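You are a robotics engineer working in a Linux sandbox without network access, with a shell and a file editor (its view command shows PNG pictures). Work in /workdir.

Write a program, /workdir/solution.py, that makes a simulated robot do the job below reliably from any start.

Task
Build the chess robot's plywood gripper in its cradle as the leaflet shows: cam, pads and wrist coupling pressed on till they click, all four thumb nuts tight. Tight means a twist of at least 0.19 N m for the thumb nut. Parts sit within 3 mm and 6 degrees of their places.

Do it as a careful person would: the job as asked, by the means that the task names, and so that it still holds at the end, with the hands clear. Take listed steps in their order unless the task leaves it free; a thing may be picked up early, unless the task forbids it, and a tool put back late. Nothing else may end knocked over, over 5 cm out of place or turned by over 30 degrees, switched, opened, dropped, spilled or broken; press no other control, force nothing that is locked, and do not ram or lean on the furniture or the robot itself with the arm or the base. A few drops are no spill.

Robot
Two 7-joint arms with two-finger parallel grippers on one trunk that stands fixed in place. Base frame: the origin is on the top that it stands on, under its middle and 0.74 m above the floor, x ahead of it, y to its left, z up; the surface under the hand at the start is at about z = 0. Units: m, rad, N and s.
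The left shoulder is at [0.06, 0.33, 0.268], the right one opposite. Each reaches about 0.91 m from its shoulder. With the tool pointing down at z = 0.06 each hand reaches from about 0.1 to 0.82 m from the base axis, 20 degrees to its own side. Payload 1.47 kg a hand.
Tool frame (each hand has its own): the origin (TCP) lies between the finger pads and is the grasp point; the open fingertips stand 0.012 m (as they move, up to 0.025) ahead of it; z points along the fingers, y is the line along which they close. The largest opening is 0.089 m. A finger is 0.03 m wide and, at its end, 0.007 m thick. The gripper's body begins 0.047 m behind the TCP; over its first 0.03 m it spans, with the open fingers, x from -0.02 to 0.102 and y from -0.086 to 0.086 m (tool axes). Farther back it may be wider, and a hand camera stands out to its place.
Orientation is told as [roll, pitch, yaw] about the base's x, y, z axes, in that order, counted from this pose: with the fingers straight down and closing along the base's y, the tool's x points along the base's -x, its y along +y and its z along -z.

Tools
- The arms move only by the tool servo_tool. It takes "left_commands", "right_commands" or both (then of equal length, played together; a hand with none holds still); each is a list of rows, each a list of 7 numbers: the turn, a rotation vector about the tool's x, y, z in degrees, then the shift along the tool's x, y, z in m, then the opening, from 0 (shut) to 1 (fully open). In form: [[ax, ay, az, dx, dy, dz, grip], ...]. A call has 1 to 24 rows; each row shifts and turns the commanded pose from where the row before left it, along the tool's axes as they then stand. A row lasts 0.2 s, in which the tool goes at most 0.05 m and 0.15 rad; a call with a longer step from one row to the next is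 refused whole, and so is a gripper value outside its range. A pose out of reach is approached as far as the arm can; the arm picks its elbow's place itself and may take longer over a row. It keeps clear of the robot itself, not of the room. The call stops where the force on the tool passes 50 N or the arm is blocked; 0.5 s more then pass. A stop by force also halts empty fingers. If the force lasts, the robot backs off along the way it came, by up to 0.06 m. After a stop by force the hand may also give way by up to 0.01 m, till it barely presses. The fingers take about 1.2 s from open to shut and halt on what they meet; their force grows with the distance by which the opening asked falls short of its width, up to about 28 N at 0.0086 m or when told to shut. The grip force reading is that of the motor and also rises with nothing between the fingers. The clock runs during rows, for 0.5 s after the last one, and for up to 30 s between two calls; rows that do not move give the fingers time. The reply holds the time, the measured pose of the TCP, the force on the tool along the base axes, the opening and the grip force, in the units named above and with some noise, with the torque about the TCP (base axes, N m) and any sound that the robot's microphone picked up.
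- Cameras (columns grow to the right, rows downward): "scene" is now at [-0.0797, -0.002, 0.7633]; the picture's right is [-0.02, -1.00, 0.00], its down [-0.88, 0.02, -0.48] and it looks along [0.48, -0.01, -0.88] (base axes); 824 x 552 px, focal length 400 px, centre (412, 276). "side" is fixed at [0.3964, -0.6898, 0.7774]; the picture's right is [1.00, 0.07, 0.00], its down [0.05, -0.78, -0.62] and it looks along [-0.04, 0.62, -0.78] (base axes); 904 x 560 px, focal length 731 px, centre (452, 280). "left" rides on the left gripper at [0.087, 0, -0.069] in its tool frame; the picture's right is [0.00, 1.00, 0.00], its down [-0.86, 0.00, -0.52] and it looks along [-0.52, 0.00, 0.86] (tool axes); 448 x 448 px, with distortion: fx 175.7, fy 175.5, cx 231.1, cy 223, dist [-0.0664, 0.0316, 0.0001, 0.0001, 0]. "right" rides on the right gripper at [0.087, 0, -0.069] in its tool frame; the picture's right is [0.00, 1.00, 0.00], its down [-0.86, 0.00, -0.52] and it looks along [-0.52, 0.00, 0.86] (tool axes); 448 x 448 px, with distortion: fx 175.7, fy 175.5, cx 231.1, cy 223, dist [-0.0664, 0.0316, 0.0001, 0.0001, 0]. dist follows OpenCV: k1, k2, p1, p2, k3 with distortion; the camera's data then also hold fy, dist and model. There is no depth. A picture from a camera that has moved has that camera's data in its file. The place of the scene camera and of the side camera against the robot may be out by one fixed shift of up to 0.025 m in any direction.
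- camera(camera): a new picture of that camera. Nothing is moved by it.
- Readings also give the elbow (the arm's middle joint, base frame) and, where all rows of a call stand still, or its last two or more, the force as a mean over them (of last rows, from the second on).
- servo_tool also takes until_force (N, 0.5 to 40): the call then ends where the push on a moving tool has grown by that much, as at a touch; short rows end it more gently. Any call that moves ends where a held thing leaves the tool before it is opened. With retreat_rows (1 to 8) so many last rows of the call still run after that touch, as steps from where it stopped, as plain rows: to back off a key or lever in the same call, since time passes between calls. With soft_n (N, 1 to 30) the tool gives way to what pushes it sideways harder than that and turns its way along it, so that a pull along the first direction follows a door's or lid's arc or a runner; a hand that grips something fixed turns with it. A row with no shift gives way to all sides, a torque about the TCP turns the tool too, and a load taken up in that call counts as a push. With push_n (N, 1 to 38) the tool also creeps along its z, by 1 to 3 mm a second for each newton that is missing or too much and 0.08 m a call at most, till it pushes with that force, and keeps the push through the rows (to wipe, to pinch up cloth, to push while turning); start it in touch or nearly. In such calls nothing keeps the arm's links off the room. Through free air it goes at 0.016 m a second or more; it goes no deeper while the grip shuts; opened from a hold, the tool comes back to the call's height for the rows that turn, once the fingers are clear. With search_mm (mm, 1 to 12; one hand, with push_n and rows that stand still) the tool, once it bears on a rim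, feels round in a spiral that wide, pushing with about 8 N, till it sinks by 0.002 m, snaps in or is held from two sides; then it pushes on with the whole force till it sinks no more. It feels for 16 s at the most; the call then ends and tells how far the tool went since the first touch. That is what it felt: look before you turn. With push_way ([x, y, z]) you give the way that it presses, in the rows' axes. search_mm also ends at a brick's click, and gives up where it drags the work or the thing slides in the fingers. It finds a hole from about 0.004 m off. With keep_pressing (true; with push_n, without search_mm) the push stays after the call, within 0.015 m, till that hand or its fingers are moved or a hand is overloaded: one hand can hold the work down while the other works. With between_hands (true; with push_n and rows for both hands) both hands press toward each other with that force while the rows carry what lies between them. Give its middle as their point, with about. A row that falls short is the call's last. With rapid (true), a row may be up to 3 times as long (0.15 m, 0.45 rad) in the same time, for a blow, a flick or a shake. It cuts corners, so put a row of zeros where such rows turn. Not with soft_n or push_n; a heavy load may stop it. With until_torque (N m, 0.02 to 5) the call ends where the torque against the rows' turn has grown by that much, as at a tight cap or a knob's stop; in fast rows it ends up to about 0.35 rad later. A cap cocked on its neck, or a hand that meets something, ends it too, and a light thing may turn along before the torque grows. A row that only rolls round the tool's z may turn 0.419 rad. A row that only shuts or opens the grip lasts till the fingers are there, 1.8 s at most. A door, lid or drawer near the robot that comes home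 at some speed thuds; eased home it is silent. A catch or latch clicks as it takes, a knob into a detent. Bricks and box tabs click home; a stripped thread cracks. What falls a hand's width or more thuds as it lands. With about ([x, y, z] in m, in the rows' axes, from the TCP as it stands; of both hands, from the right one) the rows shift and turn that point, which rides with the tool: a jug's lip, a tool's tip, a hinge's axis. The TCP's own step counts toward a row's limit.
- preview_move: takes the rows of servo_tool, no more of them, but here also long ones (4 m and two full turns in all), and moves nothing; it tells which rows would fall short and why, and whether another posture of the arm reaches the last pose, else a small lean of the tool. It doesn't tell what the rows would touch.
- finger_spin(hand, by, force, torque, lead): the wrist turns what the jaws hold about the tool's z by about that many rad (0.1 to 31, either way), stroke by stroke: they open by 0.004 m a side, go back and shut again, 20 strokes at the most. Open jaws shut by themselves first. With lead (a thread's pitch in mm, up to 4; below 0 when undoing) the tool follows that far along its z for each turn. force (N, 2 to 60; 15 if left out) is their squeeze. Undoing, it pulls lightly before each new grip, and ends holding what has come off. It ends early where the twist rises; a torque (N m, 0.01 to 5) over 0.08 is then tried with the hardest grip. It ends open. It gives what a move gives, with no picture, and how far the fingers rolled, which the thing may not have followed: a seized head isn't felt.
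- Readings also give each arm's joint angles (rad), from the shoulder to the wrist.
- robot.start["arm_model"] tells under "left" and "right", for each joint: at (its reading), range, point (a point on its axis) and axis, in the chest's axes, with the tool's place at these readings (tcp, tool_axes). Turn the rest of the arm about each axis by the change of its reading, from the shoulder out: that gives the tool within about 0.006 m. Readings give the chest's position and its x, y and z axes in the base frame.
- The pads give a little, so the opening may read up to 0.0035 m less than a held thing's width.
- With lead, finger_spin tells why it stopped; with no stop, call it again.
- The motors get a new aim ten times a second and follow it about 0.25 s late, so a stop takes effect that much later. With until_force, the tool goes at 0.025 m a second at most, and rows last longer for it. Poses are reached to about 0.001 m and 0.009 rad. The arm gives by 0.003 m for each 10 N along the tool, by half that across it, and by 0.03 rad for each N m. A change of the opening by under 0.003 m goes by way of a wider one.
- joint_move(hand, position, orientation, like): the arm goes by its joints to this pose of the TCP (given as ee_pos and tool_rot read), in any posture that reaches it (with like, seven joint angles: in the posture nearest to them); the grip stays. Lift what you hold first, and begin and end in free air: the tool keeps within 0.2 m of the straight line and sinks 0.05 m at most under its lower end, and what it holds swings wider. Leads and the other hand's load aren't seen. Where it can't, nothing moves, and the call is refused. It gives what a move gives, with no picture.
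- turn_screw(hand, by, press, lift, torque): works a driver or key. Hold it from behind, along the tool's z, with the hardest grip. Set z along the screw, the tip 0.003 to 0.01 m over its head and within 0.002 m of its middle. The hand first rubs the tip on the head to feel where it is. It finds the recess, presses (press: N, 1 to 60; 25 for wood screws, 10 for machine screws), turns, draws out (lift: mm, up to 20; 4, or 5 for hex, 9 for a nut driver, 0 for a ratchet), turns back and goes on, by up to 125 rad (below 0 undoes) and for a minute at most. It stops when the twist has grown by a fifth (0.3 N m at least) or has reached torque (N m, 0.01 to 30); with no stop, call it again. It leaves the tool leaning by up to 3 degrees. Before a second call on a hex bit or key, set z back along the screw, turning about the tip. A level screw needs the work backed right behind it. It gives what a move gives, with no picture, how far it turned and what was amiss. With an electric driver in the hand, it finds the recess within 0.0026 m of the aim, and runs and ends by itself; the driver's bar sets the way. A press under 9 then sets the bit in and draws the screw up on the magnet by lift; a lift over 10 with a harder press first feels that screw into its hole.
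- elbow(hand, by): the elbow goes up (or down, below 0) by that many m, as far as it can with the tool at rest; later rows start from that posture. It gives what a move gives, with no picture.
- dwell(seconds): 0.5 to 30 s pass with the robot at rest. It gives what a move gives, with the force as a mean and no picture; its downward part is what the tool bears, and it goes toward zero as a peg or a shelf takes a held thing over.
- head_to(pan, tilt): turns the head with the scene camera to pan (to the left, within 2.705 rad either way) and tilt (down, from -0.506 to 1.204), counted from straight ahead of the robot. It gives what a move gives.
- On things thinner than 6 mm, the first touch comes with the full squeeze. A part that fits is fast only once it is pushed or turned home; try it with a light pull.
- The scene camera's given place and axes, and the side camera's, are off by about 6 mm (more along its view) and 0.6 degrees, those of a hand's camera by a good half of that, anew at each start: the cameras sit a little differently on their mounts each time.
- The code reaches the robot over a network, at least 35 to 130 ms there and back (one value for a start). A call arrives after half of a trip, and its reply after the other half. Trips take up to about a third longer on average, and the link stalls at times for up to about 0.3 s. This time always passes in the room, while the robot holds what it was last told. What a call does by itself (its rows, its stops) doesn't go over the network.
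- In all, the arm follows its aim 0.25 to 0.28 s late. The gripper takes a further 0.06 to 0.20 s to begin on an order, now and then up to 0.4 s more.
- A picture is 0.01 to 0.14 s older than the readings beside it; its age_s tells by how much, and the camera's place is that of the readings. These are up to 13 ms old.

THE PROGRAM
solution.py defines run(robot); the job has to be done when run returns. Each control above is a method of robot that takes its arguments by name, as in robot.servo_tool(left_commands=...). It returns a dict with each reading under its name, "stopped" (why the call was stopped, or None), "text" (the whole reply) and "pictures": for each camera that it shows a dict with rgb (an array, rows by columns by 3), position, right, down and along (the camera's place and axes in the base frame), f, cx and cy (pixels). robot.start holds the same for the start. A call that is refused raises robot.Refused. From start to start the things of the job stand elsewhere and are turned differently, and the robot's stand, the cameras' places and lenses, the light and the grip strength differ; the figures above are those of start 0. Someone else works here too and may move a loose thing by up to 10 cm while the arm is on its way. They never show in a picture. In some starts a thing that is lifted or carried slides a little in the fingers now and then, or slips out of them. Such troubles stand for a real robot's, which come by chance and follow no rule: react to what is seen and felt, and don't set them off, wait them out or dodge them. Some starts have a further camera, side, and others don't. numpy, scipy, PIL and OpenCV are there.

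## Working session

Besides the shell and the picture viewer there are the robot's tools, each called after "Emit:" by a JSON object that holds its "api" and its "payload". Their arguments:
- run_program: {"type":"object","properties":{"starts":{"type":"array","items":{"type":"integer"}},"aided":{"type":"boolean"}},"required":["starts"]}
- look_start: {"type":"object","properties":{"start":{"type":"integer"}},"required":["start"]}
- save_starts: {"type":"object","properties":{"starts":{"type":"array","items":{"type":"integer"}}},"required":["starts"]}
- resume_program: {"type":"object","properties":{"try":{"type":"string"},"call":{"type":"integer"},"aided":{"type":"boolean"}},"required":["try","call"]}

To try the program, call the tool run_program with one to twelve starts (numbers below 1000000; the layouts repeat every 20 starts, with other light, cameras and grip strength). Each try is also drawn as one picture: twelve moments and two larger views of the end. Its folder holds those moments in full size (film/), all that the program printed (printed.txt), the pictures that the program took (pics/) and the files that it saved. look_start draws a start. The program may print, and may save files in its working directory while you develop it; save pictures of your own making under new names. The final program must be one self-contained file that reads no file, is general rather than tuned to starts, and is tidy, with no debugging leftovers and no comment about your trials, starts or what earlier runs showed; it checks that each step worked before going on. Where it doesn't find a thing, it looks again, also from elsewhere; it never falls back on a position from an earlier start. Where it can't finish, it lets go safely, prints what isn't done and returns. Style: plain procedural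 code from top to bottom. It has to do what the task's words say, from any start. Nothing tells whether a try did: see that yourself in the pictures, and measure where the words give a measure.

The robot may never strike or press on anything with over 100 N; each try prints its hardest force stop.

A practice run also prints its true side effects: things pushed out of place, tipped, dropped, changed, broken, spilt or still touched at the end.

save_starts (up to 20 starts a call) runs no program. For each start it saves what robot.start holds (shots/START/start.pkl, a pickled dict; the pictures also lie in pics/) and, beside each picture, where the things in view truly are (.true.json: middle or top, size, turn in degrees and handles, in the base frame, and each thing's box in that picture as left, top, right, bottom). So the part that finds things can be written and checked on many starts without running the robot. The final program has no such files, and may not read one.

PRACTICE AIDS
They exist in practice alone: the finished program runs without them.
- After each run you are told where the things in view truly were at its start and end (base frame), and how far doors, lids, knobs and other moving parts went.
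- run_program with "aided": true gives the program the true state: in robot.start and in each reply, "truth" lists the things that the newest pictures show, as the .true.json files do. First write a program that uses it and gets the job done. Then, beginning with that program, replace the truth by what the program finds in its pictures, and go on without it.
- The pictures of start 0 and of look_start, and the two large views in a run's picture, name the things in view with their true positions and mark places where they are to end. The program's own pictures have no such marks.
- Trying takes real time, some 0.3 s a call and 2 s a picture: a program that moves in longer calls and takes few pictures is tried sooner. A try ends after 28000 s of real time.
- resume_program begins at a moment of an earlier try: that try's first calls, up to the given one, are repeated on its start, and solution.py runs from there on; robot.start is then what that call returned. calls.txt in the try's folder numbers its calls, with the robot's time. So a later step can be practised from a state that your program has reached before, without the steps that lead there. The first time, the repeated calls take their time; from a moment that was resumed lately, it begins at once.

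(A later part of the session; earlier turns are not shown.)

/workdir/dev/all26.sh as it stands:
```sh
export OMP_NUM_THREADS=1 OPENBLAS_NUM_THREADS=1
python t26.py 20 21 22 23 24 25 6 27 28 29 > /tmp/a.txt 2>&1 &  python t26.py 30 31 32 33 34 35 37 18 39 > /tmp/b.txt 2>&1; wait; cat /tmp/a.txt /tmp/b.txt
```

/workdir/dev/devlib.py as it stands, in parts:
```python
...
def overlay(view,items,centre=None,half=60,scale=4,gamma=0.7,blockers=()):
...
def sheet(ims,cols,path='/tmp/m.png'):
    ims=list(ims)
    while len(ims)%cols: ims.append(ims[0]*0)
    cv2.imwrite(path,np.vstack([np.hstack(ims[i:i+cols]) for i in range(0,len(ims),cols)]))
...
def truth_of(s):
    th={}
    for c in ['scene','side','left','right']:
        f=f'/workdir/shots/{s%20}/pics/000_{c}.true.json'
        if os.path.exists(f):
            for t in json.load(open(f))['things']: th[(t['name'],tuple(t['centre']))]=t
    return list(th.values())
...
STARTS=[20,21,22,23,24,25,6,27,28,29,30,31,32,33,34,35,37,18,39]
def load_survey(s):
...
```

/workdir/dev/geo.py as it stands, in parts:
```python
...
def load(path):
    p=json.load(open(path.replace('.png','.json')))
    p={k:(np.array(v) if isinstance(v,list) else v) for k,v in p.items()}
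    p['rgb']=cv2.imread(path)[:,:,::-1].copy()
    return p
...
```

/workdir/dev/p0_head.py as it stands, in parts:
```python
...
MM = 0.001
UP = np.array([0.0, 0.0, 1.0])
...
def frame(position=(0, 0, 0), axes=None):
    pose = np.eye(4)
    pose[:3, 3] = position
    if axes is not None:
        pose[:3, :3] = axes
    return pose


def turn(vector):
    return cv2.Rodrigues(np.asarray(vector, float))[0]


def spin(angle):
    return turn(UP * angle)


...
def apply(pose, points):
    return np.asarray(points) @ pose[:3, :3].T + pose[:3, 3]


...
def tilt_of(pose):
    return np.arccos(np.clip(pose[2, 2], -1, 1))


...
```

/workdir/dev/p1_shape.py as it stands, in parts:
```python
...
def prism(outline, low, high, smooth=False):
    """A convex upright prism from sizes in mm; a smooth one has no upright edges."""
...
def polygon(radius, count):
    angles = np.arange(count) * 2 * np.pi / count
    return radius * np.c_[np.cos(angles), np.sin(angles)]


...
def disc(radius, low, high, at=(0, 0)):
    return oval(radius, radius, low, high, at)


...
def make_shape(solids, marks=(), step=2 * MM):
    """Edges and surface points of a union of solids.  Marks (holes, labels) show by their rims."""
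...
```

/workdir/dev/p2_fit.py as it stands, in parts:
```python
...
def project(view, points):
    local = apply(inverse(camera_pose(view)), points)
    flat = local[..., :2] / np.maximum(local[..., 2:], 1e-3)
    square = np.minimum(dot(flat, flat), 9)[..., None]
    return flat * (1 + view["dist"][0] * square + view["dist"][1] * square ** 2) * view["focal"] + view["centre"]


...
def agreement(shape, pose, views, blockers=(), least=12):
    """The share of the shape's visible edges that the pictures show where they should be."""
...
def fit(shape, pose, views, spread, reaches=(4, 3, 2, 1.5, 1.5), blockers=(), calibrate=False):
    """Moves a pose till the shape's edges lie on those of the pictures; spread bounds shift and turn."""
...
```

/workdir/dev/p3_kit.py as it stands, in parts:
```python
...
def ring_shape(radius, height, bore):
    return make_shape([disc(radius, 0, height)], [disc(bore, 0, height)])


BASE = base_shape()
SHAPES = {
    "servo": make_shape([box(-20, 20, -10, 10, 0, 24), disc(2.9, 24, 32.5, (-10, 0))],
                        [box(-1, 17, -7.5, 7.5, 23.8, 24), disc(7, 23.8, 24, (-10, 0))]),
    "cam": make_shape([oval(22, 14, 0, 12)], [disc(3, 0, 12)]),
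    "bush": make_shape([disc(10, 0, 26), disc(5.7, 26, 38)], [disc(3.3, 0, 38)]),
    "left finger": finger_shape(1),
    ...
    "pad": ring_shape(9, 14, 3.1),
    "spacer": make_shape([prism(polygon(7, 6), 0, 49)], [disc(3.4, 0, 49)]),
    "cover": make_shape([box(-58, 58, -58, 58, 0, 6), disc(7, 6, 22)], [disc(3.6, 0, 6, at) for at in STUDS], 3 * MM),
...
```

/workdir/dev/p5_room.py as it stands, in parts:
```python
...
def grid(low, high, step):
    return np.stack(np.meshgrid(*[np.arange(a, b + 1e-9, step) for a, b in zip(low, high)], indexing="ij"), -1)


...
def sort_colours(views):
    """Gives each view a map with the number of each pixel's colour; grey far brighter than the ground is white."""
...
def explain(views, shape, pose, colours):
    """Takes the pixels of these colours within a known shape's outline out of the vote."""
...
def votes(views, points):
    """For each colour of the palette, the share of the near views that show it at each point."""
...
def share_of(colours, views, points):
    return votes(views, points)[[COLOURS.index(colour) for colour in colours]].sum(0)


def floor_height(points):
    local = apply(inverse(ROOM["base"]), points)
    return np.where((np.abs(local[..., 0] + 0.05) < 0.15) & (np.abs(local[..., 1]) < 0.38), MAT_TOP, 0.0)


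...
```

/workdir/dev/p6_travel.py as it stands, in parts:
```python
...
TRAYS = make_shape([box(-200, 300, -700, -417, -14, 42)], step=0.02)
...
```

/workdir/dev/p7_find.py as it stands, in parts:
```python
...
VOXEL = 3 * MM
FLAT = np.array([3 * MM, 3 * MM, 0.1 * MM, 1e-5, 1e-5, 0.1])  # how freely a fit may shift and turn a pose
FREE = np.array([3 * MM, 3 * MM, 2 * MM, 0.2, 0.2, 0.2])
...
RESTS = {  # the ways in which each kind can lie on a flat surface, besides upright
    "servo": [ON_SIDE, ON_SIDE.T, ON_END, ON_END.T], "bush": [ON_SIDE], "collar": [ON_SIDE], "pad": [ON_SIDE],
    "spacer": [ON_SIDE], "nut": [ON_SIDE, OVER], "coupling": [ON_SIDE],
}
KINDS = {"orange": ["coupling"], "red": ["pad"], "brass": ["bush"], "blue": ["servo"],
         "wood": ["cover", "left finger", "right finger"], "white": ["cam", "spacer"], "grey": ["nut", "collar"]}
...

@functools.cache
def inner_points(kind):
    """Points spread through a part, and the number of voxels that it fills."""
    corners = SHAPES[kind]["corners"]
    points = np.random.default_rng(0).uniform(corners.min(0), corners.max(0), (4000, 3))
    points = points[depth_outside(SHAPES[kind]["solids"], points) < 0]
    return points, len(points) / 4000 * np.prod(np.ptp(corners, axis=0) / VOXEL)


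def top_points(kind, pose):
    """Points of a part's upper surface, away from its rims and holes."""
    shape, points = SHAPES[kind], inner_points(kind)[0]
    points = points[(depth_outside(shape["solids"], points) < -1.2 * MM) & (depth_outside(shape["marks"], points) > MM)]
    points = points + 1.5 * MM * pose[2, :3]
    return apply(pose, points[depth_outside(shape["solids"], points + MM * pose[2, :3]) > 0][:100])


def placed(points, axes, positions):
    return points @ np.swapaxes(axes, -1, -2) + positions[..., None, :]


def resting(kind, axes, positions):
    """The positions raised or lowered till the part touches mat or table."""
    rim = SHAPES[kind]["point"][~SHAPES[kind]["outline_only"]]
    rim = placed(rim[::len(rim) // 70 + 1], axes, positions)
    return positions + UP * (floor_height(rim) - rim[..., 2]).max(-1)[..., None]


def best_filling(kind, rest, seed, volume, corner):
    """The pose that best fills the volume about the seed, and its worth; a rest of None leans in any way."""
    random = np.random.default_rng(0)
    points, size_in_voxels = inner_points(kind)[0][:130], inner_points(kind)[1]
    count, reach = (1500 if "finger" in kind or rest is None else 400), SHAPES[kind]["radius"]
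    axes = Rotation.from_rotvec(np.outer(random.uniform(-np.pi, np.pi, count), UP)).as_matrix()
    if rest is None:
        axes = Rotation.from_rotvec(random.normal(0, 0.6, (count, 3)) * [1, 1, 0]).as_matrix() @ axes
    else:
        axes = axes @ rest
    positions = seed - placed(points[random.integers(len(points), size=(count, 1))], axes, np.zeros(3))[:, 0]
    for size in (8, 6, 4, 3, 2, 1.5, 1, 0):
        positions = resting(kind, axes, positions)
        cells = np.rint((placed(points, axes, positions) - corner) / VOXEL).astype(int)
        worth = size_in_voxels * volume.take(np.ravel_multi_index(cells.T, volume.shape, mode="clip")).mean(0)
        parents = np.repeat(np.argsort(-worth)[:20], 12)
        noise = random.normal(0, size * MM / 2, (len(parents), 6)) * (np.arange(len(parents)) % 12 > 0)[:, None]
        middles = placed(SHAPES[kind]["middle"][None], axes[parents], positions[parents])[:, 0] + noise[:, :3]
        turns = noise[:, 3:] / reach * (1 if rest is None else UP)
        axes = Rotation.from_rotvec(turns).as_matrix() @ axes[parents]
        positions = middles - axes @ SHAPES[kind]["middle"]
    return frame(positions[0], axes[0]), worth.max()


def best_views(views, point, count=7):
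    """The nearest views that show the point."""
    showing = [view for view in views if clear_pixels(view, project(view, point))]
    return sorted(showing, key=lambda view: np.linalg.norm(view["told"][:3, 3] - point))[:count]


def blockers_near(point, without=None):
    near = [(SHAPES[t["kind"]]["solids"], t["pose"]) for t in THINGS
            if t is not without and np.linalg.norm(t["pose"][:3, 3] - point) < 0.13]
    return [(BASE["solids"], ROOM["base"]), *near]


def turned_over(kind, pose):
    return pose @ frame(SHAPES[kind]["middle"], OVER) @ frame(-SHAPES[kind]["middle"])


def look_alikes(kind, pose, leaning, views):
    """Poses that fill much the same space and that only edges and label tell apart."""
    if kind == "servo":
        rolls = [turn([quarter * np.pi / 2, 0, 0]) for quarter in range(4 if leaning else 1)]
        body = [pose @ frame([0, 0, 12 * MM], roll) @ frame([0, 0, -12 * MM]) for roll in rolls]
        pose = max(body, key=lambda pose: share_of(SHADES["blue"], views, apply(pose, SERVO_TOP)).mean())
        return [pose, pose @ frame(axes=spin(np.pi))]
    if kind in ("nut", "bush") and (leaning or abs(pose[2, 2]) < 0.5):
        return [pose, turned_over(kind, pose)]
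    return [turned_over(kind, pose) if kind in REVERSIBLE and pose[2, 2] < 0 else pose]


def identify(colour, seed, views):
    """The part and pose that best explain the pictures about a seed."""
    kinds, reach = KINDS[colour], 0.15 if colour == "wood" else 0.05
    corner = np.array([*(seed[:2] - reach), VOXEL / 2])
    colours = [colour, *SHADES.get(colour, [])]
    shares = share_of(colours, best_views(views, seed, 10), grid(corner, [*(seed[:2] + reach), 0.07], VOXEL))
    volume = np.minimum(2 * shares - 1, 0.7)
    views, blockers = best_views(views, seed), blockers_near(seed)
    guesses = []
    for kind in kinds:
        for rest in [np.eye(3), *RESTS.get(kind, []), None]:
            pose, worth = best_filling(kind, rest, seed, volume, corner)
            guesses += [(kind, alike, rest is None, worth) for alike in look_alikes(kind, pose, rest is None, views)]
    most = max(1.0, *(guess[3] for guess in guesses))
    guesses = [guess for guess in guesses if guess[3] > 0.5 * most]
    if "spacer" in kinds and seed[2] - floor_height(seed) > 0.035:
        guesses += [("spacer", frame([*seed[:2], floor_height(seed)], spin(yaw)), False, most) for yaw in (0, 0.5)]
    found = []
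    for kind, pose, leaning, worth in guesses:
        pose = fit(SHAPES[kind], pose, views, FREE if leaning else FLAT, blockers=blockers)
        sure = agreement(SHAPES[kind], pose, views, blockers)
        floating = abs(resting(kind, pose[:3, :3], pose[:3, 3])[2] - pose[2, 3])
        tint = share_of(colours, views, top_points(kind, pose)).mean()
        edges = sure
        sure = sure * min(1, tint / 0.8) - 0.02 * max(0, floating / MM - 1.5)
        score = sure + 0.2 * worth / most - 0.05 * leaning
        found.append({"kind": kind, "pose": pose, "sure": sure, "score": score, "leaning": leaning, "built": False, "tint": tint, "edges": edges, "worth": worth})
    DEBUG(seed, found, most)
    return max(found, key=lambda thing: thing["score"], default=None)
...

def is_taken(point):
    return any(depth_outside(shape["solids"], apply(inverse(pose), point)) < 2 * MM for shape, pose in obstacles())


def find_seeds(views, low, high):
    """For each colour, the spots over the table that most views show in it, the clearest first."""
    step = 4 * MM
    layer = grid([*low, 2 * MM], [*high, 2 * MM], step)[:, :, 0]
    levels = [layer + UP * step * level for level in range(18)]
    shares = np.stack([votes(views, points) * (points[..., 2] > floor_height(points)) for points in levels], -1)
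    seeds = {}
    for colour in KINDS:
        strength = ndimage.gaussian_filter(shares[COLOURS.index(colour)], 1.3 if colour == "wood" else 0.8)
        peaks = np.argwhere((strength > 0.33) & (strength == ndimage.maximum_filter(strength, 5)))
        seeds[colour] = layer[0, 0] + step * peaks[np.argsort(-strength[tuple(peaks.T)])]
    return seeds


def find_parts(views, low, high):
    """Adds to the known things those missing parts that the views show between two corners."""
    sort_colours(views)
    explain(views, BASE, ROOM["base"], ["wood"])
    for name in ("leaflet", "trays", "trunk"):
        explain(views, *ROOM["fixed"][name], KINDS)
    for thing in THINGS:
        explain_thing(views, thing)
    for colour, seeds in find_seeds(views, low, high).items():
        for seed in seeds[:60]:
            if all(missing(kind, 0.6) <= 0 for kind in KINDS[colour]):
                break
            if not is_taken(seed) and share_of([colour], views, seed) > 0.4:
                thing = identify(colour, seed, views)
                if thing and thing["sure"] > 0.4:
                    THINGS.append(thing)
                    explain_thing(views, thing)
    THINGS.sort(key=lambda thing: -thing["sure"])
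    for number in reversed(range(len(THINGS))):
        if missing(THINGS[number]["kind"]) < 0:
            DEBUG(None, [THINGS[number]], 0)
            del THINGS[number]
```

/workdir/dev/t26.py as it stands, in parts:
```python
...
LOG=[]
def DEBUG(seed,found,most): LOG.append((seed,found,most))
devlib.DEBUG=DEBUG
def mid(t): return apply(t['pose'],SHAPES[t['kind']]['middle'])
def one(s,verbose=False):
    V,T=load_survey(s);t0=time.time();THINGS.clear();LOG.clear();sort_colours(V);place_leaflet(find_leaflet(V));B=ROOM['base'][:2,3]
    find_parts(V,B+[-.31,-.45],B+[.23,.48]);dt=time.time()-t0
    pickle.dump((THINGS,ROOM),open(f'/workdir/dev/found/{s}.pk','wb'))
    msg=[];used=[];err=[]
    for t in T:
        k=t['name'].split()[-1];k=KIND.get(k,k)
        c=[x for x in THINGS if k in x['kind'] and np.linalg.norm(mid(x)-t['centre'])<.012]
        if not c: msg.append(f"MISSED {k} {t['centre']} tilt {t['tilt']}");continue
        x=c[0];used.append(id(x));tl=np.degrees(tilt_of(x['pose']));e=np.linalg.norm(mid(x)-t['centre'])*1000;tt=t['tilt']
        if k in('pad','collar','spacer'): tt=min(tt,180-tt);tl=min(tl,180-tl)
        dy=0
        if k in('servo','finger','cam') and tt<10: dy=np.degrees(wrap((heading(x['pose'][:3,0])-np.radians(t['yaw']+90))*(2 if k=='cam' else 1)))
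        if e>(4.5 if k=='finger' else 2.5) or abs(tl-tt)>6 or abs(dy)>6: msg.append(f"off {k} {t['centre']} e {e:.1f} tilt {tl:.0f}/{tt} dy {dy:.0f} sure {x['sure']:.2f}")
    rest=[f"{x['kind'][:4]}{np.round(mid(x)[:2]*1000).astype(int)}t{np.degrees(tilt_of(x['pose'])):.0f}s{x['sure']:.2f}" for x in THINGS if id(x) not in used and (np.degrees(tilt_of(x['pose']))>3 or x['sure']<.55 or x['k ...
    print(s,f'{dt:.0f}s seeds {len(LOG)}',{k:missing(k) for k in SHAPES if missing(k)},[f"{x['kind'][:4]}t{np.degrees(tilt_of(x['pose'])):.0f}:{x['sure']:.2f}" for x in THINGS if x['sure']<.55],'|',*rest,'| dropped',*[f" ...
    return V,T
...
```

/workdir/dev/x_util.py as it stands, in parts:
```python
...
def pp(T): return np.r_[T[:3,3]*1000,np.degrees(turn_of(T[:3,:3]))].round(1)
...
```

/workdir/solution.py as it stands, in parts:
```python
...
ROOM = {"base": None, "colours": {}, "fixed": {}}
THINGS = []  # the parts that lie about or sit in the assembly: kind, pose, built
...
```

```bash
cd /workdir/dev; python - <<'E'
import re
s=open('p3_kit.py').read()
s=s.replace('"spacer": make_shape([prism(polygon(7, 6), 0, 49)], [disc(3.4, 0, 49)]),','"spacer": ring_shape(6.9, 49, 3.4),')
open('p3_kit.py','w').write(s)
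s=open('p7_find.py').read()
s=s.replace('''guesses += [("spacer", frame([*seed[:2], floor_height(seed)], spin(yaw)), False, most) for yaw in (0, 0.5)]''','''guesses.append(("spacer", frame([*seed[:2], floor_height(seed)]), False, most))''')
s=s.replace('thing["sure"] > 0.4','thing["sure"] > 0.25')
open('p7_find.py','w').write(s)
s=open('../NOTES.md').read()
s=s.replace('Spacer is a HEX prism (14 corners/12.1 flats);','Spacer is ROUND (glare stripe);')
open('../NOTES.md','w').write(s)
s=open('t26.py').read()
s=s.replace("    pickle.dump((THINGS,ROOM)","    pickle.dump((LOG,T),open(f'/workdir/dev/found/log{s}.pk','wb'))\n    pickle.dump((THINGS,ROOM)")
open('t26.py','w').write(s)
E
time bash all26.sh | cut -c1-600
```

```text
20 40s seeds 35 {'spacer': np.int64(2)} ['spact90:0.37', 'covet0:0.32', 'spact90:0.25'] | spac[240 243]t90s0.37 | dropped nut0.28 nut0.32 | MISSED spacer [0.516, -0.103, 0.039] tilt 0; MISSED spacer [0.334, -0.295, 0.039] tilt 0; MISSED spacer [0.204, -0.084, 0.025] tilt 0; off cover [0.416, -0.181, 0.026] e 5.8 tilt 0/0 dy 0 sure 0.32
21 33s seeds 20 {'spacer': np.int64(1)} ['spact26:0.43', 'spact90:0.32'] | spac[239 275]t90s0.32 | dropped | off spacer [0.169, -0.234, 0.025] e 11.6 tilt 26/0 dy 0 sure 0.43; MISSED spacer [0.248, -0.049, 0.039] tilt 0; MISSED spacer [0.255, -0.09, 0.039] tilt 0
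22 32s seeds 22 {'spacer': np.int64(1)} ['servt0:0.53', 'leftt0:0.48', 'spact90:0.32', 'spact90:0.27'] | nut[ 560 -365]t180s0.72 nut[ 416 -415]t36s0.65 spac[240 281]t90s0.32 spac[240 239]t90s0.27 | dropped | off finger [0.21, 0.164, 0.024] e 1.7 tilt 0/9 dy 0 sure 0.48; MISSED spacer [0.292, -0.371, 0.039] tilt 0; MISSED spacer [0.268, 0.085, 0.039] tilt 0; MISSED spacer [0.343, -0.427, 0.024] tilt 56
23 33s seeds 22 {'spacer': np.int64(1)} ['servt0:0.51', 'spact90:0.39'] | | dropped | MISSED spacer [0.266, -0.014, 0.039] tilt 0
24 33s seeds 21 {'spacer': np.int64(1)} ['spact90:0.34'] | coup[ 533 -312]t34s0.61 spac[239 243]t90s0.34 | dropped cam0.36 | MISSED spacer [0.294, -0.153, 0.039] tilt 0; MISSED spacer [0.257, -0.076, 0.039] tilt 0
25 38s seeds 36 {} ['collt90:0.39', 'servt51:0.34', 'spact90:0.31', 'spact90:0.28'] | nut[ 195 -268]t180s0.63 spac[241 289]t90s0.28 | dropped nut0.26 spac0.27 coll0.27 | off servo [0.202, 0.13, 0.024] e 2.7 tilt 51/25 dy 0 sure 0.34; MISSED spacer [0.516, 0.038, 0.039] tilt 0
6 39s seeds 34 {} ['servt0:0.51', 'collt69:0.39', 'spact90:0.32'] | coll[554 229]t69s0.39 spac[238 239]t90s0.32 | dropped coll0.32 coll0.36 | MISSED collar [0.237, 0.257, 0.019] tilt 0; MISSED spacer [0.186, -0.013, 0.025] tilt 0
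27 30s seeds 20 {} ['spact90:0.35'] | spac[238 243]t90s0.35 | dropped | MISSED spacer [0.187, -0.126, 0.025] tilt 0
28 33s seeds 23 {} ['covet0:0.32', 'spact90:0.30', 'spact45:0.27'] | spac[241 273]t90s0.30 spac[178 -37]t45s0.27 | dropped | MISSED spacer [0.233, -0.041, 0.039] tilt 0; MISSED spacer [0.26, -0.35, 0.039] tilt 0; off cover [0.439, -0.199, 0.026] e 6.6 tilt 0/0 dy 0 sure 0.32
29 34s seeds 25 {} ['spact10:0.51', 'spact90:0.44'] | coup[ 211 -181]t35s0.64 | dropped spac0.29 | off spacer [0.504, -0.106, 0.039] e 5.1 tilt 10/0 dy 0 sure 0.51
30 36s seeds 23 {} ['spact90:0.45'] | nut[ 211 -123]t37s0.71 | dropped spac0.31 | off bush [0.191, 0.145, 0.009] e 2.6 tilt 90/90 dy 0 sure 0.63; off spacer [0.398, -0.102, 0.039] e 8.1 tilt 20/0 dy 0 sure 0.60
31 35s seeds 24 {} ['servt0:0.48'] | | dropped spac0.26 | 
32 36s seeds 27 {'spacer': np.int64(1)} ['servt0:0.39', 'collt90:0.32', 'spact90:0.27'] | coll[360 -24]t90s0.32 spac[240 287]t90s0.27 | dropped cam0.37 | off servo [0.274, -0.002, 0.031] e 1.8 tilt 0/0 dy 179 sure 0.39; MISSED collar [0.329, -0.025, 0.019] tilt 0; MISSED spacer [0.209, 0.131, 0.025] tilt 0; MISSED spacer [0.298, -0.166, 0.039] tilt 0
33 32s seeds 19 {'spacer': np.int64(2)} ['servt0:0.53', 'spact90:0.40'] | spac[240 275]t90s0.40 | dropped | MISSED spacer [0.206, -0.333, 0.025] tilt 0; MISSED spacer [0.355, -0.205, 0.039] tilt 0; MISSED spacer [0.548, -0.3, 0.025] tilt 0
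34 30s seeds 21 {'spacer': np.int64(1)} ['servt0:0.37', 'spact90:0.29'] | spac[189 326]t90s0.29 | dropped | off servo [0.463, 0.1, 0.031] e 1.7 tilt 0/0 dy -175 sure 0.37; MISSED spacer [0.252, -0.066, 0.039] tilt 0; MISSED spacer [0.185, -0.034, 0.039] tilt 0
35 32s seeds 20 {} ['servt0:0.55', 'spact27:0.50', 'spact90:0.32'] | spac[ 157 -107]t27s0.50 spac[239 377]t90s0.32 | dropped | MISSED spacer [0.366, 0.185, 0.039] tilt 0; MISSED spacer [0.169, -0.104, 0.025] tilt 0
37 30s seeds 21 {'spacer': np.int64(1)} ['right78:0.47', 'coupt52:0.32', 'spact90:0.27'] | coup[ 212 -128]t52s0.32 spac[240 273]t90s0.27 | dropped | off finger [0.298, 0.37, 0.021] e 8.5 tilt 78/19 dy 0 sure 0.47; MISSED spacer [0.349, 0.196, 0.039] tilt 0; MISSED spacer [0.188, -0.064, 0.025] tilt 0
18 32s seeds 26 {'collar': np.int64(1)} ['covet0:0.52', 'servt0:0.43', 'spact0:0.39', 'spact90:0.34'] | nut[ 185 -162]t180s0.64 coup[ 531 -249]t35s0.56 spac[240 322]t90s0.34 | dropped spac0.29 | off servo [0.514, 0.09, 0.031] e 1.7 tilt 0/0 dy -175 sure 0.43; MISSED collar [0.245, 0.307, 0.019] tilt 0; MISSED spacer [0.276, -0.262, 0.039] tilt 0; off cover [0.439, -0.099, 0.026] e 2.7 tilt 0/0 dy 0 sure 0.52
39 31s seeds 21 {} ['servt0:0.54', 'spact90:0.31'] | coup[ 543 -320]t87s0.64 spac[240 279]t90s0.31 | dropped | MISSED spacer [0.234, 0.012, 0.039] tilt 0; off spacer [0.532, -0.368, 0.025] e 4.6 tilt 10/0 dy 0 sure 0.56
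real	5m50.278s
user	10m18.211s
sys	0m4.441s
```

```bash
cd /workdir/dev; cat > t30.py <<'E'
from t26 import *
PAL=np.array([(40,90,40),(0,140,255),(0,0,255),(0,200,200),(255,0,0),(120,170,220),(128,128,128),(255,255,255),(0,0,0)],np.uint8)
def crops(V,p,n=4,half=30,scale=2.4):
    r=[]
    for v in best_views(V,np.array(p),n):
        r.append(overlay(v,[],p,half=half,scale=scale))
        c=np.rint(project(v,np.array(p))).astype(int);m=np.pad(v['colours'],half)[c[1]:c[1]+2*half,c[0]:c[0]+2*half]
        r.append(cv2.resize(PAL[m][::-1,::-1],r[-1].shape[:2],interpolation=cv2.INTER_NEAREST))
    return r+[r[0]*0]*(2*n-len(r))
if __name__=='__main__':
    ims=[]
    for s,ps in ((20,[(.516,-.103,.039),(.204,-.084,.025),(.24,.243,.02),(.416,-.181,.02)]),(32,[(.329,-.025,.019),(.274,-.002,.031),(.209,.131,.025)]),(18,[(.245,.307,.019)])):
        V,T=load_survey(s);sort_colours(V)
        for p in ps: ims+=crops(V,p,5)
    sheet(ims,10)
E
OMP_NUM_THREADS=1 python t30.py
```

```text
(no output)
```

View /tmp/m.png

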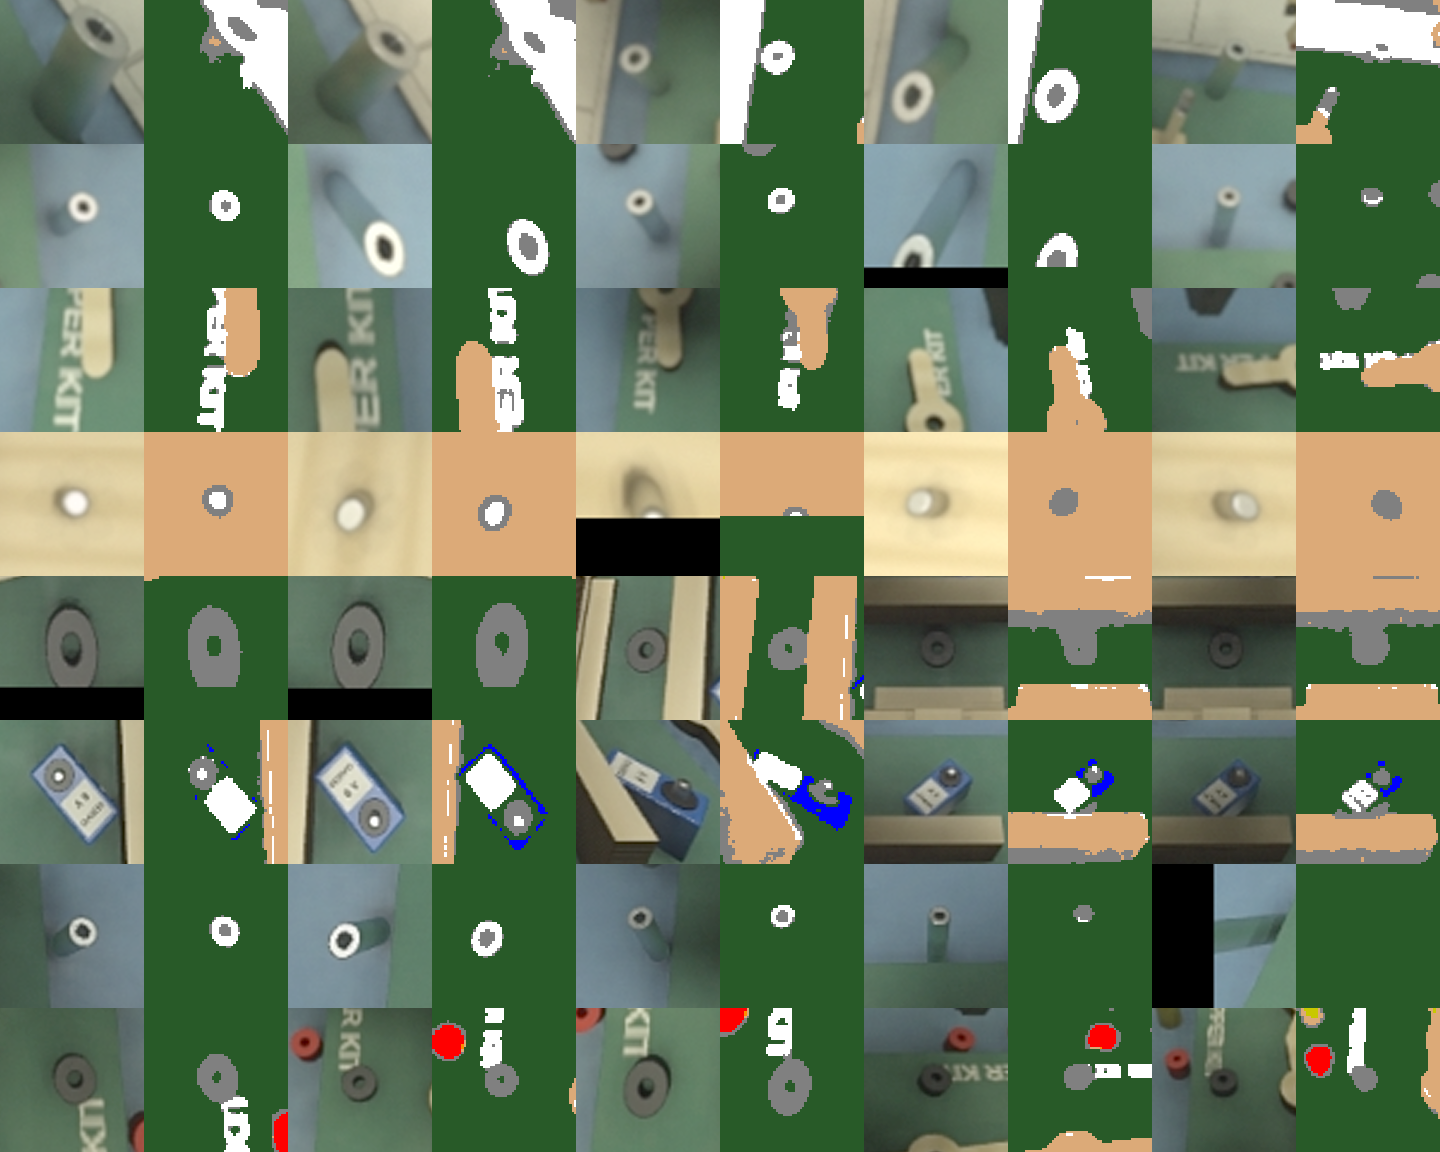

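```bash
cd /workdir/dev; python - <<'E'
import pickle,numpy as np
from t26 import *
for s in STARTS:
    L,T=pickle.load(open(f'found/log{s}.pk','rb'))
    for seed,found,most in L:
        if seed is None or not found: continue
        b=max(found,key=lambda t:t['score'])
        if (b['kind']=='spacer' and tilt_of(b['pose'])>1 ) or (b['kind'] in('cover','servo') and b['sure']<.5) or (b['kind']=='collar' and b['sure']<.5 and b['sure']>.3):
            tr=[t['name'].split()[-1]+str(t['tilt']) for t in T if np.linalg.norm(mid(b)-t['centre'])<.015]
            if b['sure']>.2: print(s,b['kind'],(mid(b)*1000).round().astype(int),'t%.0f'%np.degrees(tilt_of(b['pose'])),'e%.2f t%.2f w%.2f'%(b['edges'],b['tint'],b['worth']/inner_points(b['kind'])[1]),tr)
E
```

```text
20 cover [ 410 -181   25] t0 e0.32 t0.99 w0.70 ['plate0']
20 spacer [240 243  21] t90 e0.42 t0.70 w0.39 []
20 spacer [ 196 -259    7] t90 e0.25 t0.92 w0.64 ['spacer90']
20 spacer [ 196 -260    7] t90 e0.25 t0.94 w0.64 ['spacer90']
21 spacer [239 275  21] t90 e0.41 t0.62 w0.41 []
22 spacer [240 281  21] t90 e0.43 t0.60 w0.41 []
22 spacer [240 239  21] t90 e0.43 t0.50 w0.12 []
23 spacer [241 252  21] t90 e0.31 t0.51 w0.17 []
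23 spacer [ 197 -405    7] t90 e0.39 t0.99 w0.61 ['spacer90']
24 spacer [239 243  21] t90 e0.46 t0.59 w0.37 []
25 servo [205 131  24] t51 e0.36 t0.84 w0.64 ['motor25']
25 spacer [241 289  21] t90 e0.41 t0.55 w0.41 []
25 spacer [ 197 -305    7] t90 e0.31 t0.94 w0.53 ['spacer90']
25 collar [211   0  10] t90 e0.47 t0.66 w0.15 ['collar90']
6 spacer [238 239  21] t90 e0.44 t0.59 w0.49 []
6 spacer [238 188  21] t90 e0.43 t0.39 w0.03 []
6 collar [359 -78  24] t90 e0.36 t0.71 w0.37 []
6 collar [554 229  10] t69 e0.44 t0.72 w0.23 ['finger8']
6 collar [574 246   9] t63 e0.46 t0.63 w0.05 []
27 spacer [238 243  21] t90 e0.42 t0.65 w0.40 []
28 cover [ 440 -205   25] t0 e0.32 t0.99 w0.69 ['plate0']
28 spacer [241 273  21] t90 e0.40 t0.61 w0.41 []
29 spacer [ 271 -403   21] t90 e0.44 t0.99 w0.68 ['spacer90']
29 spacer [241 293  21] t90 e0.40 t0.43 w0.27 []
29 spacer [241 287  21] t90 e0.43 t0.55 w0.24 []
30 spacer [241 241  21] t90 e0.41 t0.61 w0.42 []
30 spacer [ 196 -208    7] t90 e0.45 t0.98 w0.58 ['spacer90']
31 servo [202   8  16] t0 e0.53 t0.73 w0.57 ['motor0']
31 spacer [239 275  21] t90 e0.36 t0.58 w0.45 []
32 servo [275  -3  30] t0 e0.45 t0.69 w0.41 ['motor0']
32 spacer [240 287  21] t90 e0.41 t0.51 w0.35 []
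32 spacer [239 237  21] t90 e0.36 t0.48 w0.16 []
32 collar [360 -24  24] t90 e0.38 t0.67 w0.30 []
33 spacer [240 275  21] t90 e0.43 t0.74 w0.41 []
34 servo [462 101  30] t0 e0.37 t0.81 w0.51 ['motor0']
34 spacer [189 326  21] t90 e0.44 t0.52 w0.38 []
35 spacer [239 377  21] t90 e0.40 t0.64 w0.42 []
37 spacer [240 273  21] t90 e0.44 t0.49 w0.33 []
18 servo [515  89  30] t0 e0.44 t0.79 w0.44 ['motor0']
18 spacer [239 382  21] t90 e0.44 t0.52 w0.39 []
18 spacer [240 322  21] t90 e0.38 t0.70 w0.40 []
39 spacer [240 279  21] t90 e0.46 t0.55 w0.38 []
```

```bash
cd /workdir/dev; python - <<'E'
s=open('p7_find.py').read()
a=s.index('KINDS = {');b=s.index('@functools.cache\ndef inner_points')
s=s[:a]+'''PALE = ("white", "grey")
FAMILIES = {("orange",): ["coupling"], ("red",): ["pad"], ("brass",): ["bush"], ("blue",): ["servo"],
            ("wood",): ["cover", "left finger", "right finger"], PALE: ["cam", "spacer", "nut", "collar", "servo"]}
TINTS = {kind: colours for colours, kinds in FAMILIES.items() for kind in kinds}
TINTS.update(servo=("blue", *PALE), nut=("grey",), collar=("grey",))
REVERSIBLE = ("cam", "collar", "pad", "spacer", "coupling")
LABEL = grid((0.002, -0.004, 0.024), (0.014, 0.004, 0.024), 0.004)
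COUNT = {"bush": 2, "collar": 2, "pad": 2, "spacer": 4, "nut": 4}


'''+s[b:]
a=s.index('def best_filling');b=s.index('def best_views')
s=s[:a]+'''def middle_of(thing):
    return apply(thing["pose"], SHAPES[thing["kind"]]["middle"])


def best_filling(kind, rest, seed, volume, corner, upright=None):
    """The pose that best fills the volume about the seed, and its worth; given an upright guess, a leaning pose."""
    random = np.random.default_rng(0)
    shape, points, size_in_voxels = SHAPES[kind], inner_points(kind)[0][:130], inner_points(kind)[1]
    count = 1500 if "finger" in kind or upright is not None else 400
    axes = Rotation.from_rotvec(np.outer(random.uniform(-np.pi, np.pi, count), UP)).as_matrix() @ rest
    positions = seed - placed(points[random.integers(len(points), size=(count, 1))], axes, np.zeros(3))[:, 0]
    if upright is not None:
        axes[::2], positions[::2] = upright[:3, :3], upright[:3, 3]
        middles = positions + axes @ shape["middle"]
        axes = axes @ Rotation.from_rotvec(random.normal(0, [0.6, 0.2 if "finger" in kind else 0.6, 0], (count, 3))).as_matrix()
        positions = middles - axes @ shape["middle"]
    for size in (8, 6, 4, 3, 2, 1.5, 1, 0):
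        positions = resting(kind, axes, positions)
        cells = np.rint((placed(points, axes, positions) - corner) / VOXEL).astype(int)
        worth = size_in_voxels * volume.take(np.ravel_multi_index(cells.T, volume.shape, mode="clip")).mean(0)
        parents = np.repeat(np.argsort(-worth)[:20], 12)
        noise = random.normal(0, size * MM / 2, (len(parents), 6)) * (np.arange(len(parents)) % 12 > 0)[:, None]
        middles = (positions + axes @ shape["middle"])[parents] + noise[:, :3]
        turns = noise[:, 3:] / shape["radius"] * (UP if upright is None else 1)
        axes = Rotation.from_rotvec(turns).as_matrix() @ axes[parents]
        positions = middles - axes @ shape["middle"]
    return frame(positions[0], axes[0]), worth.max()


'''+s[b:]
a=s.index('def look_alikes');b=s.index('def is_taken')
s=s[:a]+'''def look_alikes(kind, pose, leaning, views):
    """Poses that fill much the same space; the servo's are told apart by its label."""
    if kind == "servo":
        turns = [turn([roll * np.pi / 2, 0, 0]) @ spin(yaw) for roll in range(4 if leaning else 1) for yaw in (0, np.pi)]
        poses = [pose @ frame([0, 0, 12 * MM], axes) @ frame([0, 0, -12 * MM]) for axes in turns]
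        return [max(poses, key=lambda alike: np.mean([share_of(colours, views, apply(alike, LABEL))
                                                      for colours in (PALE, ["white"])]))]
    if kind in ("nut", "bush") and (leaning or abs(pose[2, 2]) < 0.5):
        return [pose, turned_over(kind, pose)]
    return [turned_over(kind, pose) if kind in REVERSIBLE and pose[2, 2] < 0 else pose]


def certainty(kind, pose, views, blockers):
    """How well edges and colour bear a pose out.  A spacer mirrors the ground, so lying it shows mainly by colour."""
    edges = agreement(SHAPES[kind], pose, views, blockers)
    tint = share_of(TINTS[kind], views, top_points(kind, pose)).mean()
    floating = abs(resting(kind, pose[:3, :3], pose[:3, 3])[2] - pose[2, 3])
    if kind == "spacer" and tilt_of(pose) > 0.5:
        edges, tint = edges + 0.2, 1.8 * tint - 0.85
    return edges * np.clip((tint - 0.35) / 0.35, 0, 1) - 0.02 * max(0, floating / MM - 1.5)


def identify(kinds, seed, views):
    """The part and pose that best explain the pictures about a seed, or None."""
    reach = 0.15 if TINTS[kinds[0]] == ("wood",) else 0.05
    corner = np.array([*(seed[:2] - reach), VOXEL / 2])
    shares = votes(best_views(views, seed, 10), grid(corner, [*(seed[:2] + reach), 0.07], VOXEL))
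    views, blockers = best_views(views, seed), blockers_near(seed)
    guesses = []
    for kind in kinds:
        volume = np.minimum(2 * sum(shares[COLOURS.index(colour)] for colour in TINTS[kind]) - 1, 0.7)
        fillings = [best_filling(kind, rest, seed, volume, corner) for rest in [np.eye(3), *RESTS.get(kind, [])]]
        fillings.append(best_filling(kind, np.eye(3), seed, volume, corner, fillings[0][0]))
        for number, (pose, worth) in enumerate(fillings):
            leaning = number == len(fillings) - 1
            guesses += [(kind, alike, leaning, worth) for alike in look_alikes(kind, pose, leaning, views)]
    most = max(1.0, *(guess[3] for guess in guesses))
    guesses = [guess for guess in guesses if guess[3] > 0.5 * most]
    if "spacer" in kinds and seed[2] - floor_height(seed) > 0.035:
        guesses.append(("spacer", frame([*seed[:2], floor_height(seed)]), False, most))
    found = []
    for kind, pose, leaning, worth in guesses:
        reaches = (9, 7, 4, 3, 2, 1.5) if kind == "cover" else (4, 3, 2, 1.5, 1.5)
        pose = fit(SHAPES[kind], pose, views, FREE if leaning else FLAT, reaches, blockers)
        sure = certainty(kind, pose, views, blockers)
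        found.append((sure + 0.2 * worth / most - 0.05 * leaning,
                      {"kind": kind, "pose": pose, "sure": sure, "leaning": leaning, "built": False}))
    DEBUG(seed, found, most)
    return max(found, key=lambda entry: entry[0])[1] if found else None


def missing(kind, sure=0.0):
    return COUNT.get(kind, 1) - sum(thing["kind"] == kind and thing["sure"] >= sure for thing in THINGS)


def explain_thing(views, thing):
    explain(views, SHAPES[thing["kind"]], thing["pose"], [*TINTS[thing["kind"]], "grey"])


'''+s[b:]
s=s.replace('''    for colour in KINDS:
        strength = ndimage.gaussian_filter(shares[COLOURS.index(colour)], 1.3 if colour == "wood" else 0.8)
''','''    for colours in FAMILIES:
        share = sum(shares[COLOURS.index(colour)] for colour in colours)
        strength = ndimage.gaussian_filter(share, 1.3 if colours == ("wood",) else 0.8)
''').replace('seeds[colour] =','seeds[colours] =').replace('For each colour, the spots','For each family of colours, the spots')
s=s.replace('explain(views, BASE, ROOM["base"], ["wood"])','explain(views, BASE, ROOM["base"], ["wood", *PALE])').replace('ROOM["fixed"][name], KINDS)','ROOM["fixed"][name], COLOURS[1:])')
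a=s.index('    for colour, seeds in find_seeds');b=s.index('    THINGS.sort')
s=s[:a]+'''    for colours, seeds in find_seeds(views, low, high).items():
        for seed in seeds[:60]:
            kinds = [kind for kind in FAMILIES[colours] if missing(kind, 0.45 if kind == "servo" else 0.6) > 0]
            if kinds and not is_taken(seed) and share_of(colours, views, seed) > 0.4:
                thing = identify(kinds, seed, views)
                if thing and thing["sure"] > 0.3:
                    THINGS.append(thing)
                    explain_thing(views, thing)
'''+s[b:]
open('p7_find.py','w').write(s)
s=open('t26.py').read()
s=s.replace("def DEBUG(seed,found,most): LOG.append((seed,found,most))","def DEBUG(seed,found,most): LOG.append((seed,found if seed is None else [dict(f[1],score=f[0]) for f in found],most))")
open('t26.py','w').write(s)
E
time bash all26.sh | cut -c1-600
```

```text
20 35s seeds 25 {} ['spact90:0.50'] | | dropped spac0.33 | 
21 28s seeds 21 {} [] | | dropped | 
22 34s seeds 31 {'spacer': np.int64(1)} [] | nut[ 560 -365]t180s0.72 nut[ 416 -415]t36s0.65 | dropped | MISSED spacer [0.343, -0.427, 0.024] tilt 56
23 29s seeds 27 {} [] | | dropped | 
24 26s seeds 23 {} [] | coup[ 533 -312]t34s0.61 | dropped | 
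25 50s seeds 32 {} ['spact90:0.51', 'collt67:0.37', 'servt60:0.35'] | nut[ 195 -268]t180s0.63 | dropped | off servo [0.202, 0.13, 0.024] e 1.8 tilt 60/25 dy 0 sure 0.35; off collar [0.209, 0.0, 0.009] e 2.0 tilt 67/90 dy 0 sure 0.37
6 39s seeds 30 {} ['collt46:0.44'] | | dropped | off collar [0.237, 0.257, 0.019] e 1.8 tilt 46/0 dy 0 sure 0.44
27 35s seeds 20 {} [] | | dropped | 
28 42s seeds 31 {'collar': np.int64(1)} [] | | dropped spac0.33 | MISSED collar [0.235, 0.327, 0.019] tilt 0
29 32s seeds 22 {'collar': np.int64(1)} [] | coup[ 211 -181]t35s0.75 | dropped | MISSED collar [0.266, 0.389, 0.005] tilt 180
30 31s seeds 20 {} [] | nut[ 211 -123]t37s0.71 | dropped | off bush [0.191, 0.145, 0.009] e 2.6 tilt 90/90 dy 0 sure 0.64
31 30s seeds 27 {} ['servt0:0.53'] | | dropped | 
32 29s seeds 20 {} [] | | dropped | 
33 28s seeds 22 {} [] | | dropped | 
34 29s seeds 22 {} [] | | dropped | 
35 32s seeds 26 {} [] | | dropped | 
37 30s seeds 20 {} ['coupt52:0.33'] | coup[ 211 -128]t52s0.33 | dropped | 
18 45s seeds 29 {'spacer': np.int64(1)} ['coupt35:0.55', 'collt90:0.45'] | nut[ 185 -162]t180s0.64 coup[ 532 -249]t35s0.55 | dropped | off collar [0.245, 0.307, 0.019] e 6.8 tilt 90/0 dy 0 sure 0.45; MISSED spacer [0.518, -0.012, 0.039] tilt 0
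39 34s seeds 20 {} [] | coup[ 542 -320]t89s0.71 | dropped | 
real	5m52.998s
user	9m58.988s
sys	0m4.886s
```

```bash
cd /workdir/dev; cat > t31.py <<'E'
from t30 import *
ims=[]
for s,ps in ((28,[(.235,.327,.019)]),(29,[(.266,.389,.005)]),(6,[(.237,.257,.019)]),(18,[(.518,-.012,.06)]),(22,[(.343,-.427,.024)]),(25,[(.202,.13,.024),(.209,0,.009)]),(37,[(.212,-.128,.015)])):
    V,T=load_survey(s);sort_colours(V)
    for p in ps: ims+=crops(V,p,5)
    L,T=pickle.load(open(f'found/log{s}.pk','rb'))
    for seed,found,most in L:
        if seed is not None and np.linalg.norm(seed-ps[0])<.025: print(s,seed,[(f['kind'][:4],round(np.degrees(tilt_of(f['pose']))),round(f['sure'],2),round(f['score'],2)) for f in found])
sheet(ims,10)
E
OMP_NUM_THREADS=1 python t31.py | sed 's/np.float64//g'
```

```text
28 [0.2401 0.3259 0.022 ] [('spac', 90, (0.0), (0.17)), ('spac', 78, (0.33), (0.48))]
29 [0.2682 0.3895 0.006 ] [('spac', 2, (-0.63), (-0.48))]
6 [0.2391 0.2548 0.022 ] [('spac', 90, (0.0), (0.16)), ('spac', 73, (-0.21), (-0.06))]
18 [ 0.5146 -0.0153  0.062 ] [('spac', 0, (0.26), (0.46))]
22 [ 0.3436 -0.4149  0.018 ] [('spac', 0, (0.0), (0.17)), ('spac', 18, (0.0), (0.15))]
25 [0.216  0.1268 0.022 ] [('serv', 0, (0.26), (0.44)), ('serv', 90, (0.03), (0.19)), ('serv', 90, (0.29), (0.46)), ('serv', 90, (0.24), (0.43)), ('serv', 90, (0.23), (0.41)), ('serv', 43, (0.3), (0.45))]
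37 [ 0.2114 -0.131   0.014 ] [('coup', 0, (0.05), (0.22)), ('coup', 90, (0.12), (0.3)), ('coup', 52, (0.33), (0.48))]
```

View /tmp/m.png

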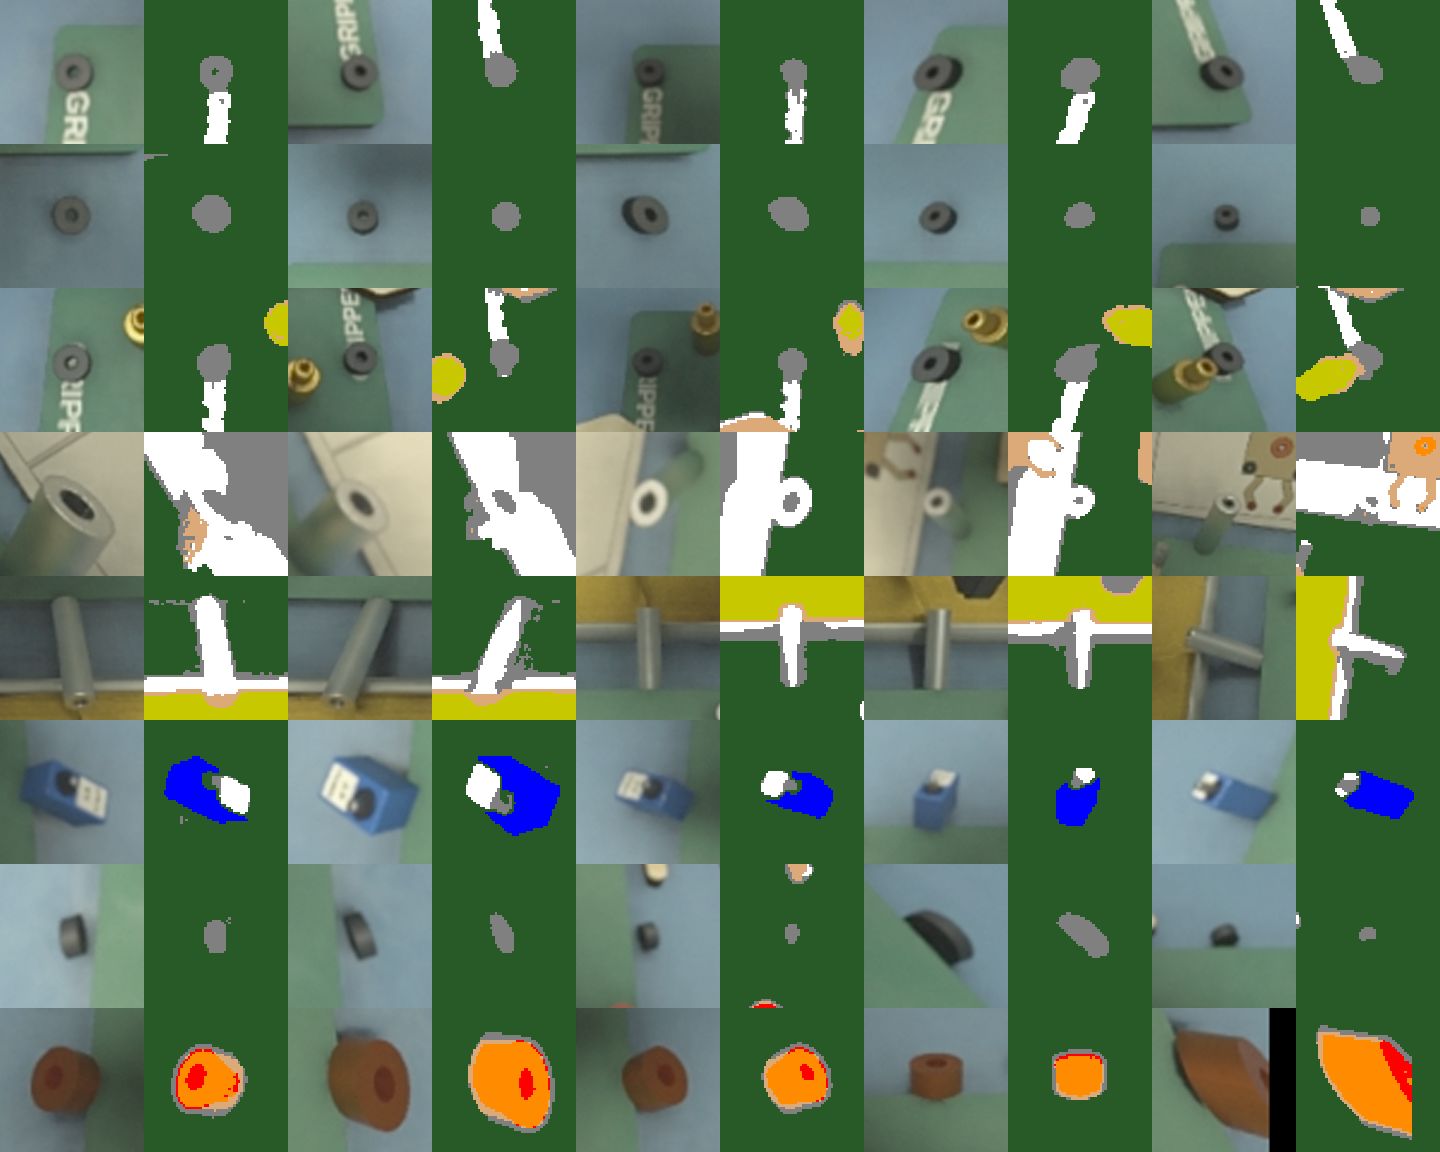

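```bash
cd /workdir/dev; sed -i 's|rim\[::len(rim) // 70 + 1\]|rim[::len(rim) // 140 * 2 + 1]|' p7_find.py; cat > t32.py <<'E'
from t30 import *
ims=[]
for s in (22,35):
    V,T=load_survey(s);print(pp(ROOM['base']),[ (t['name'],t['centre'],t['size']) for t in truth_of(s) if 'tray' in t['name']])
    for p in ((.30,-.47,.02),(.5,-.47,.02)):
        for v in best_views(V,np.array(p),2): ims.append(overlay(v,[(TRAYS,ROOM['base'])],p,half=180,scale=1))
sheet(ims,4)
E
OMP_NUM_THREADS=1 python t32.py
```

```text
[421.6 -24.9  14.   -0.   -0.    0.1] []
[420.5  77.1  14.    0.   -0.    0.1] []
```

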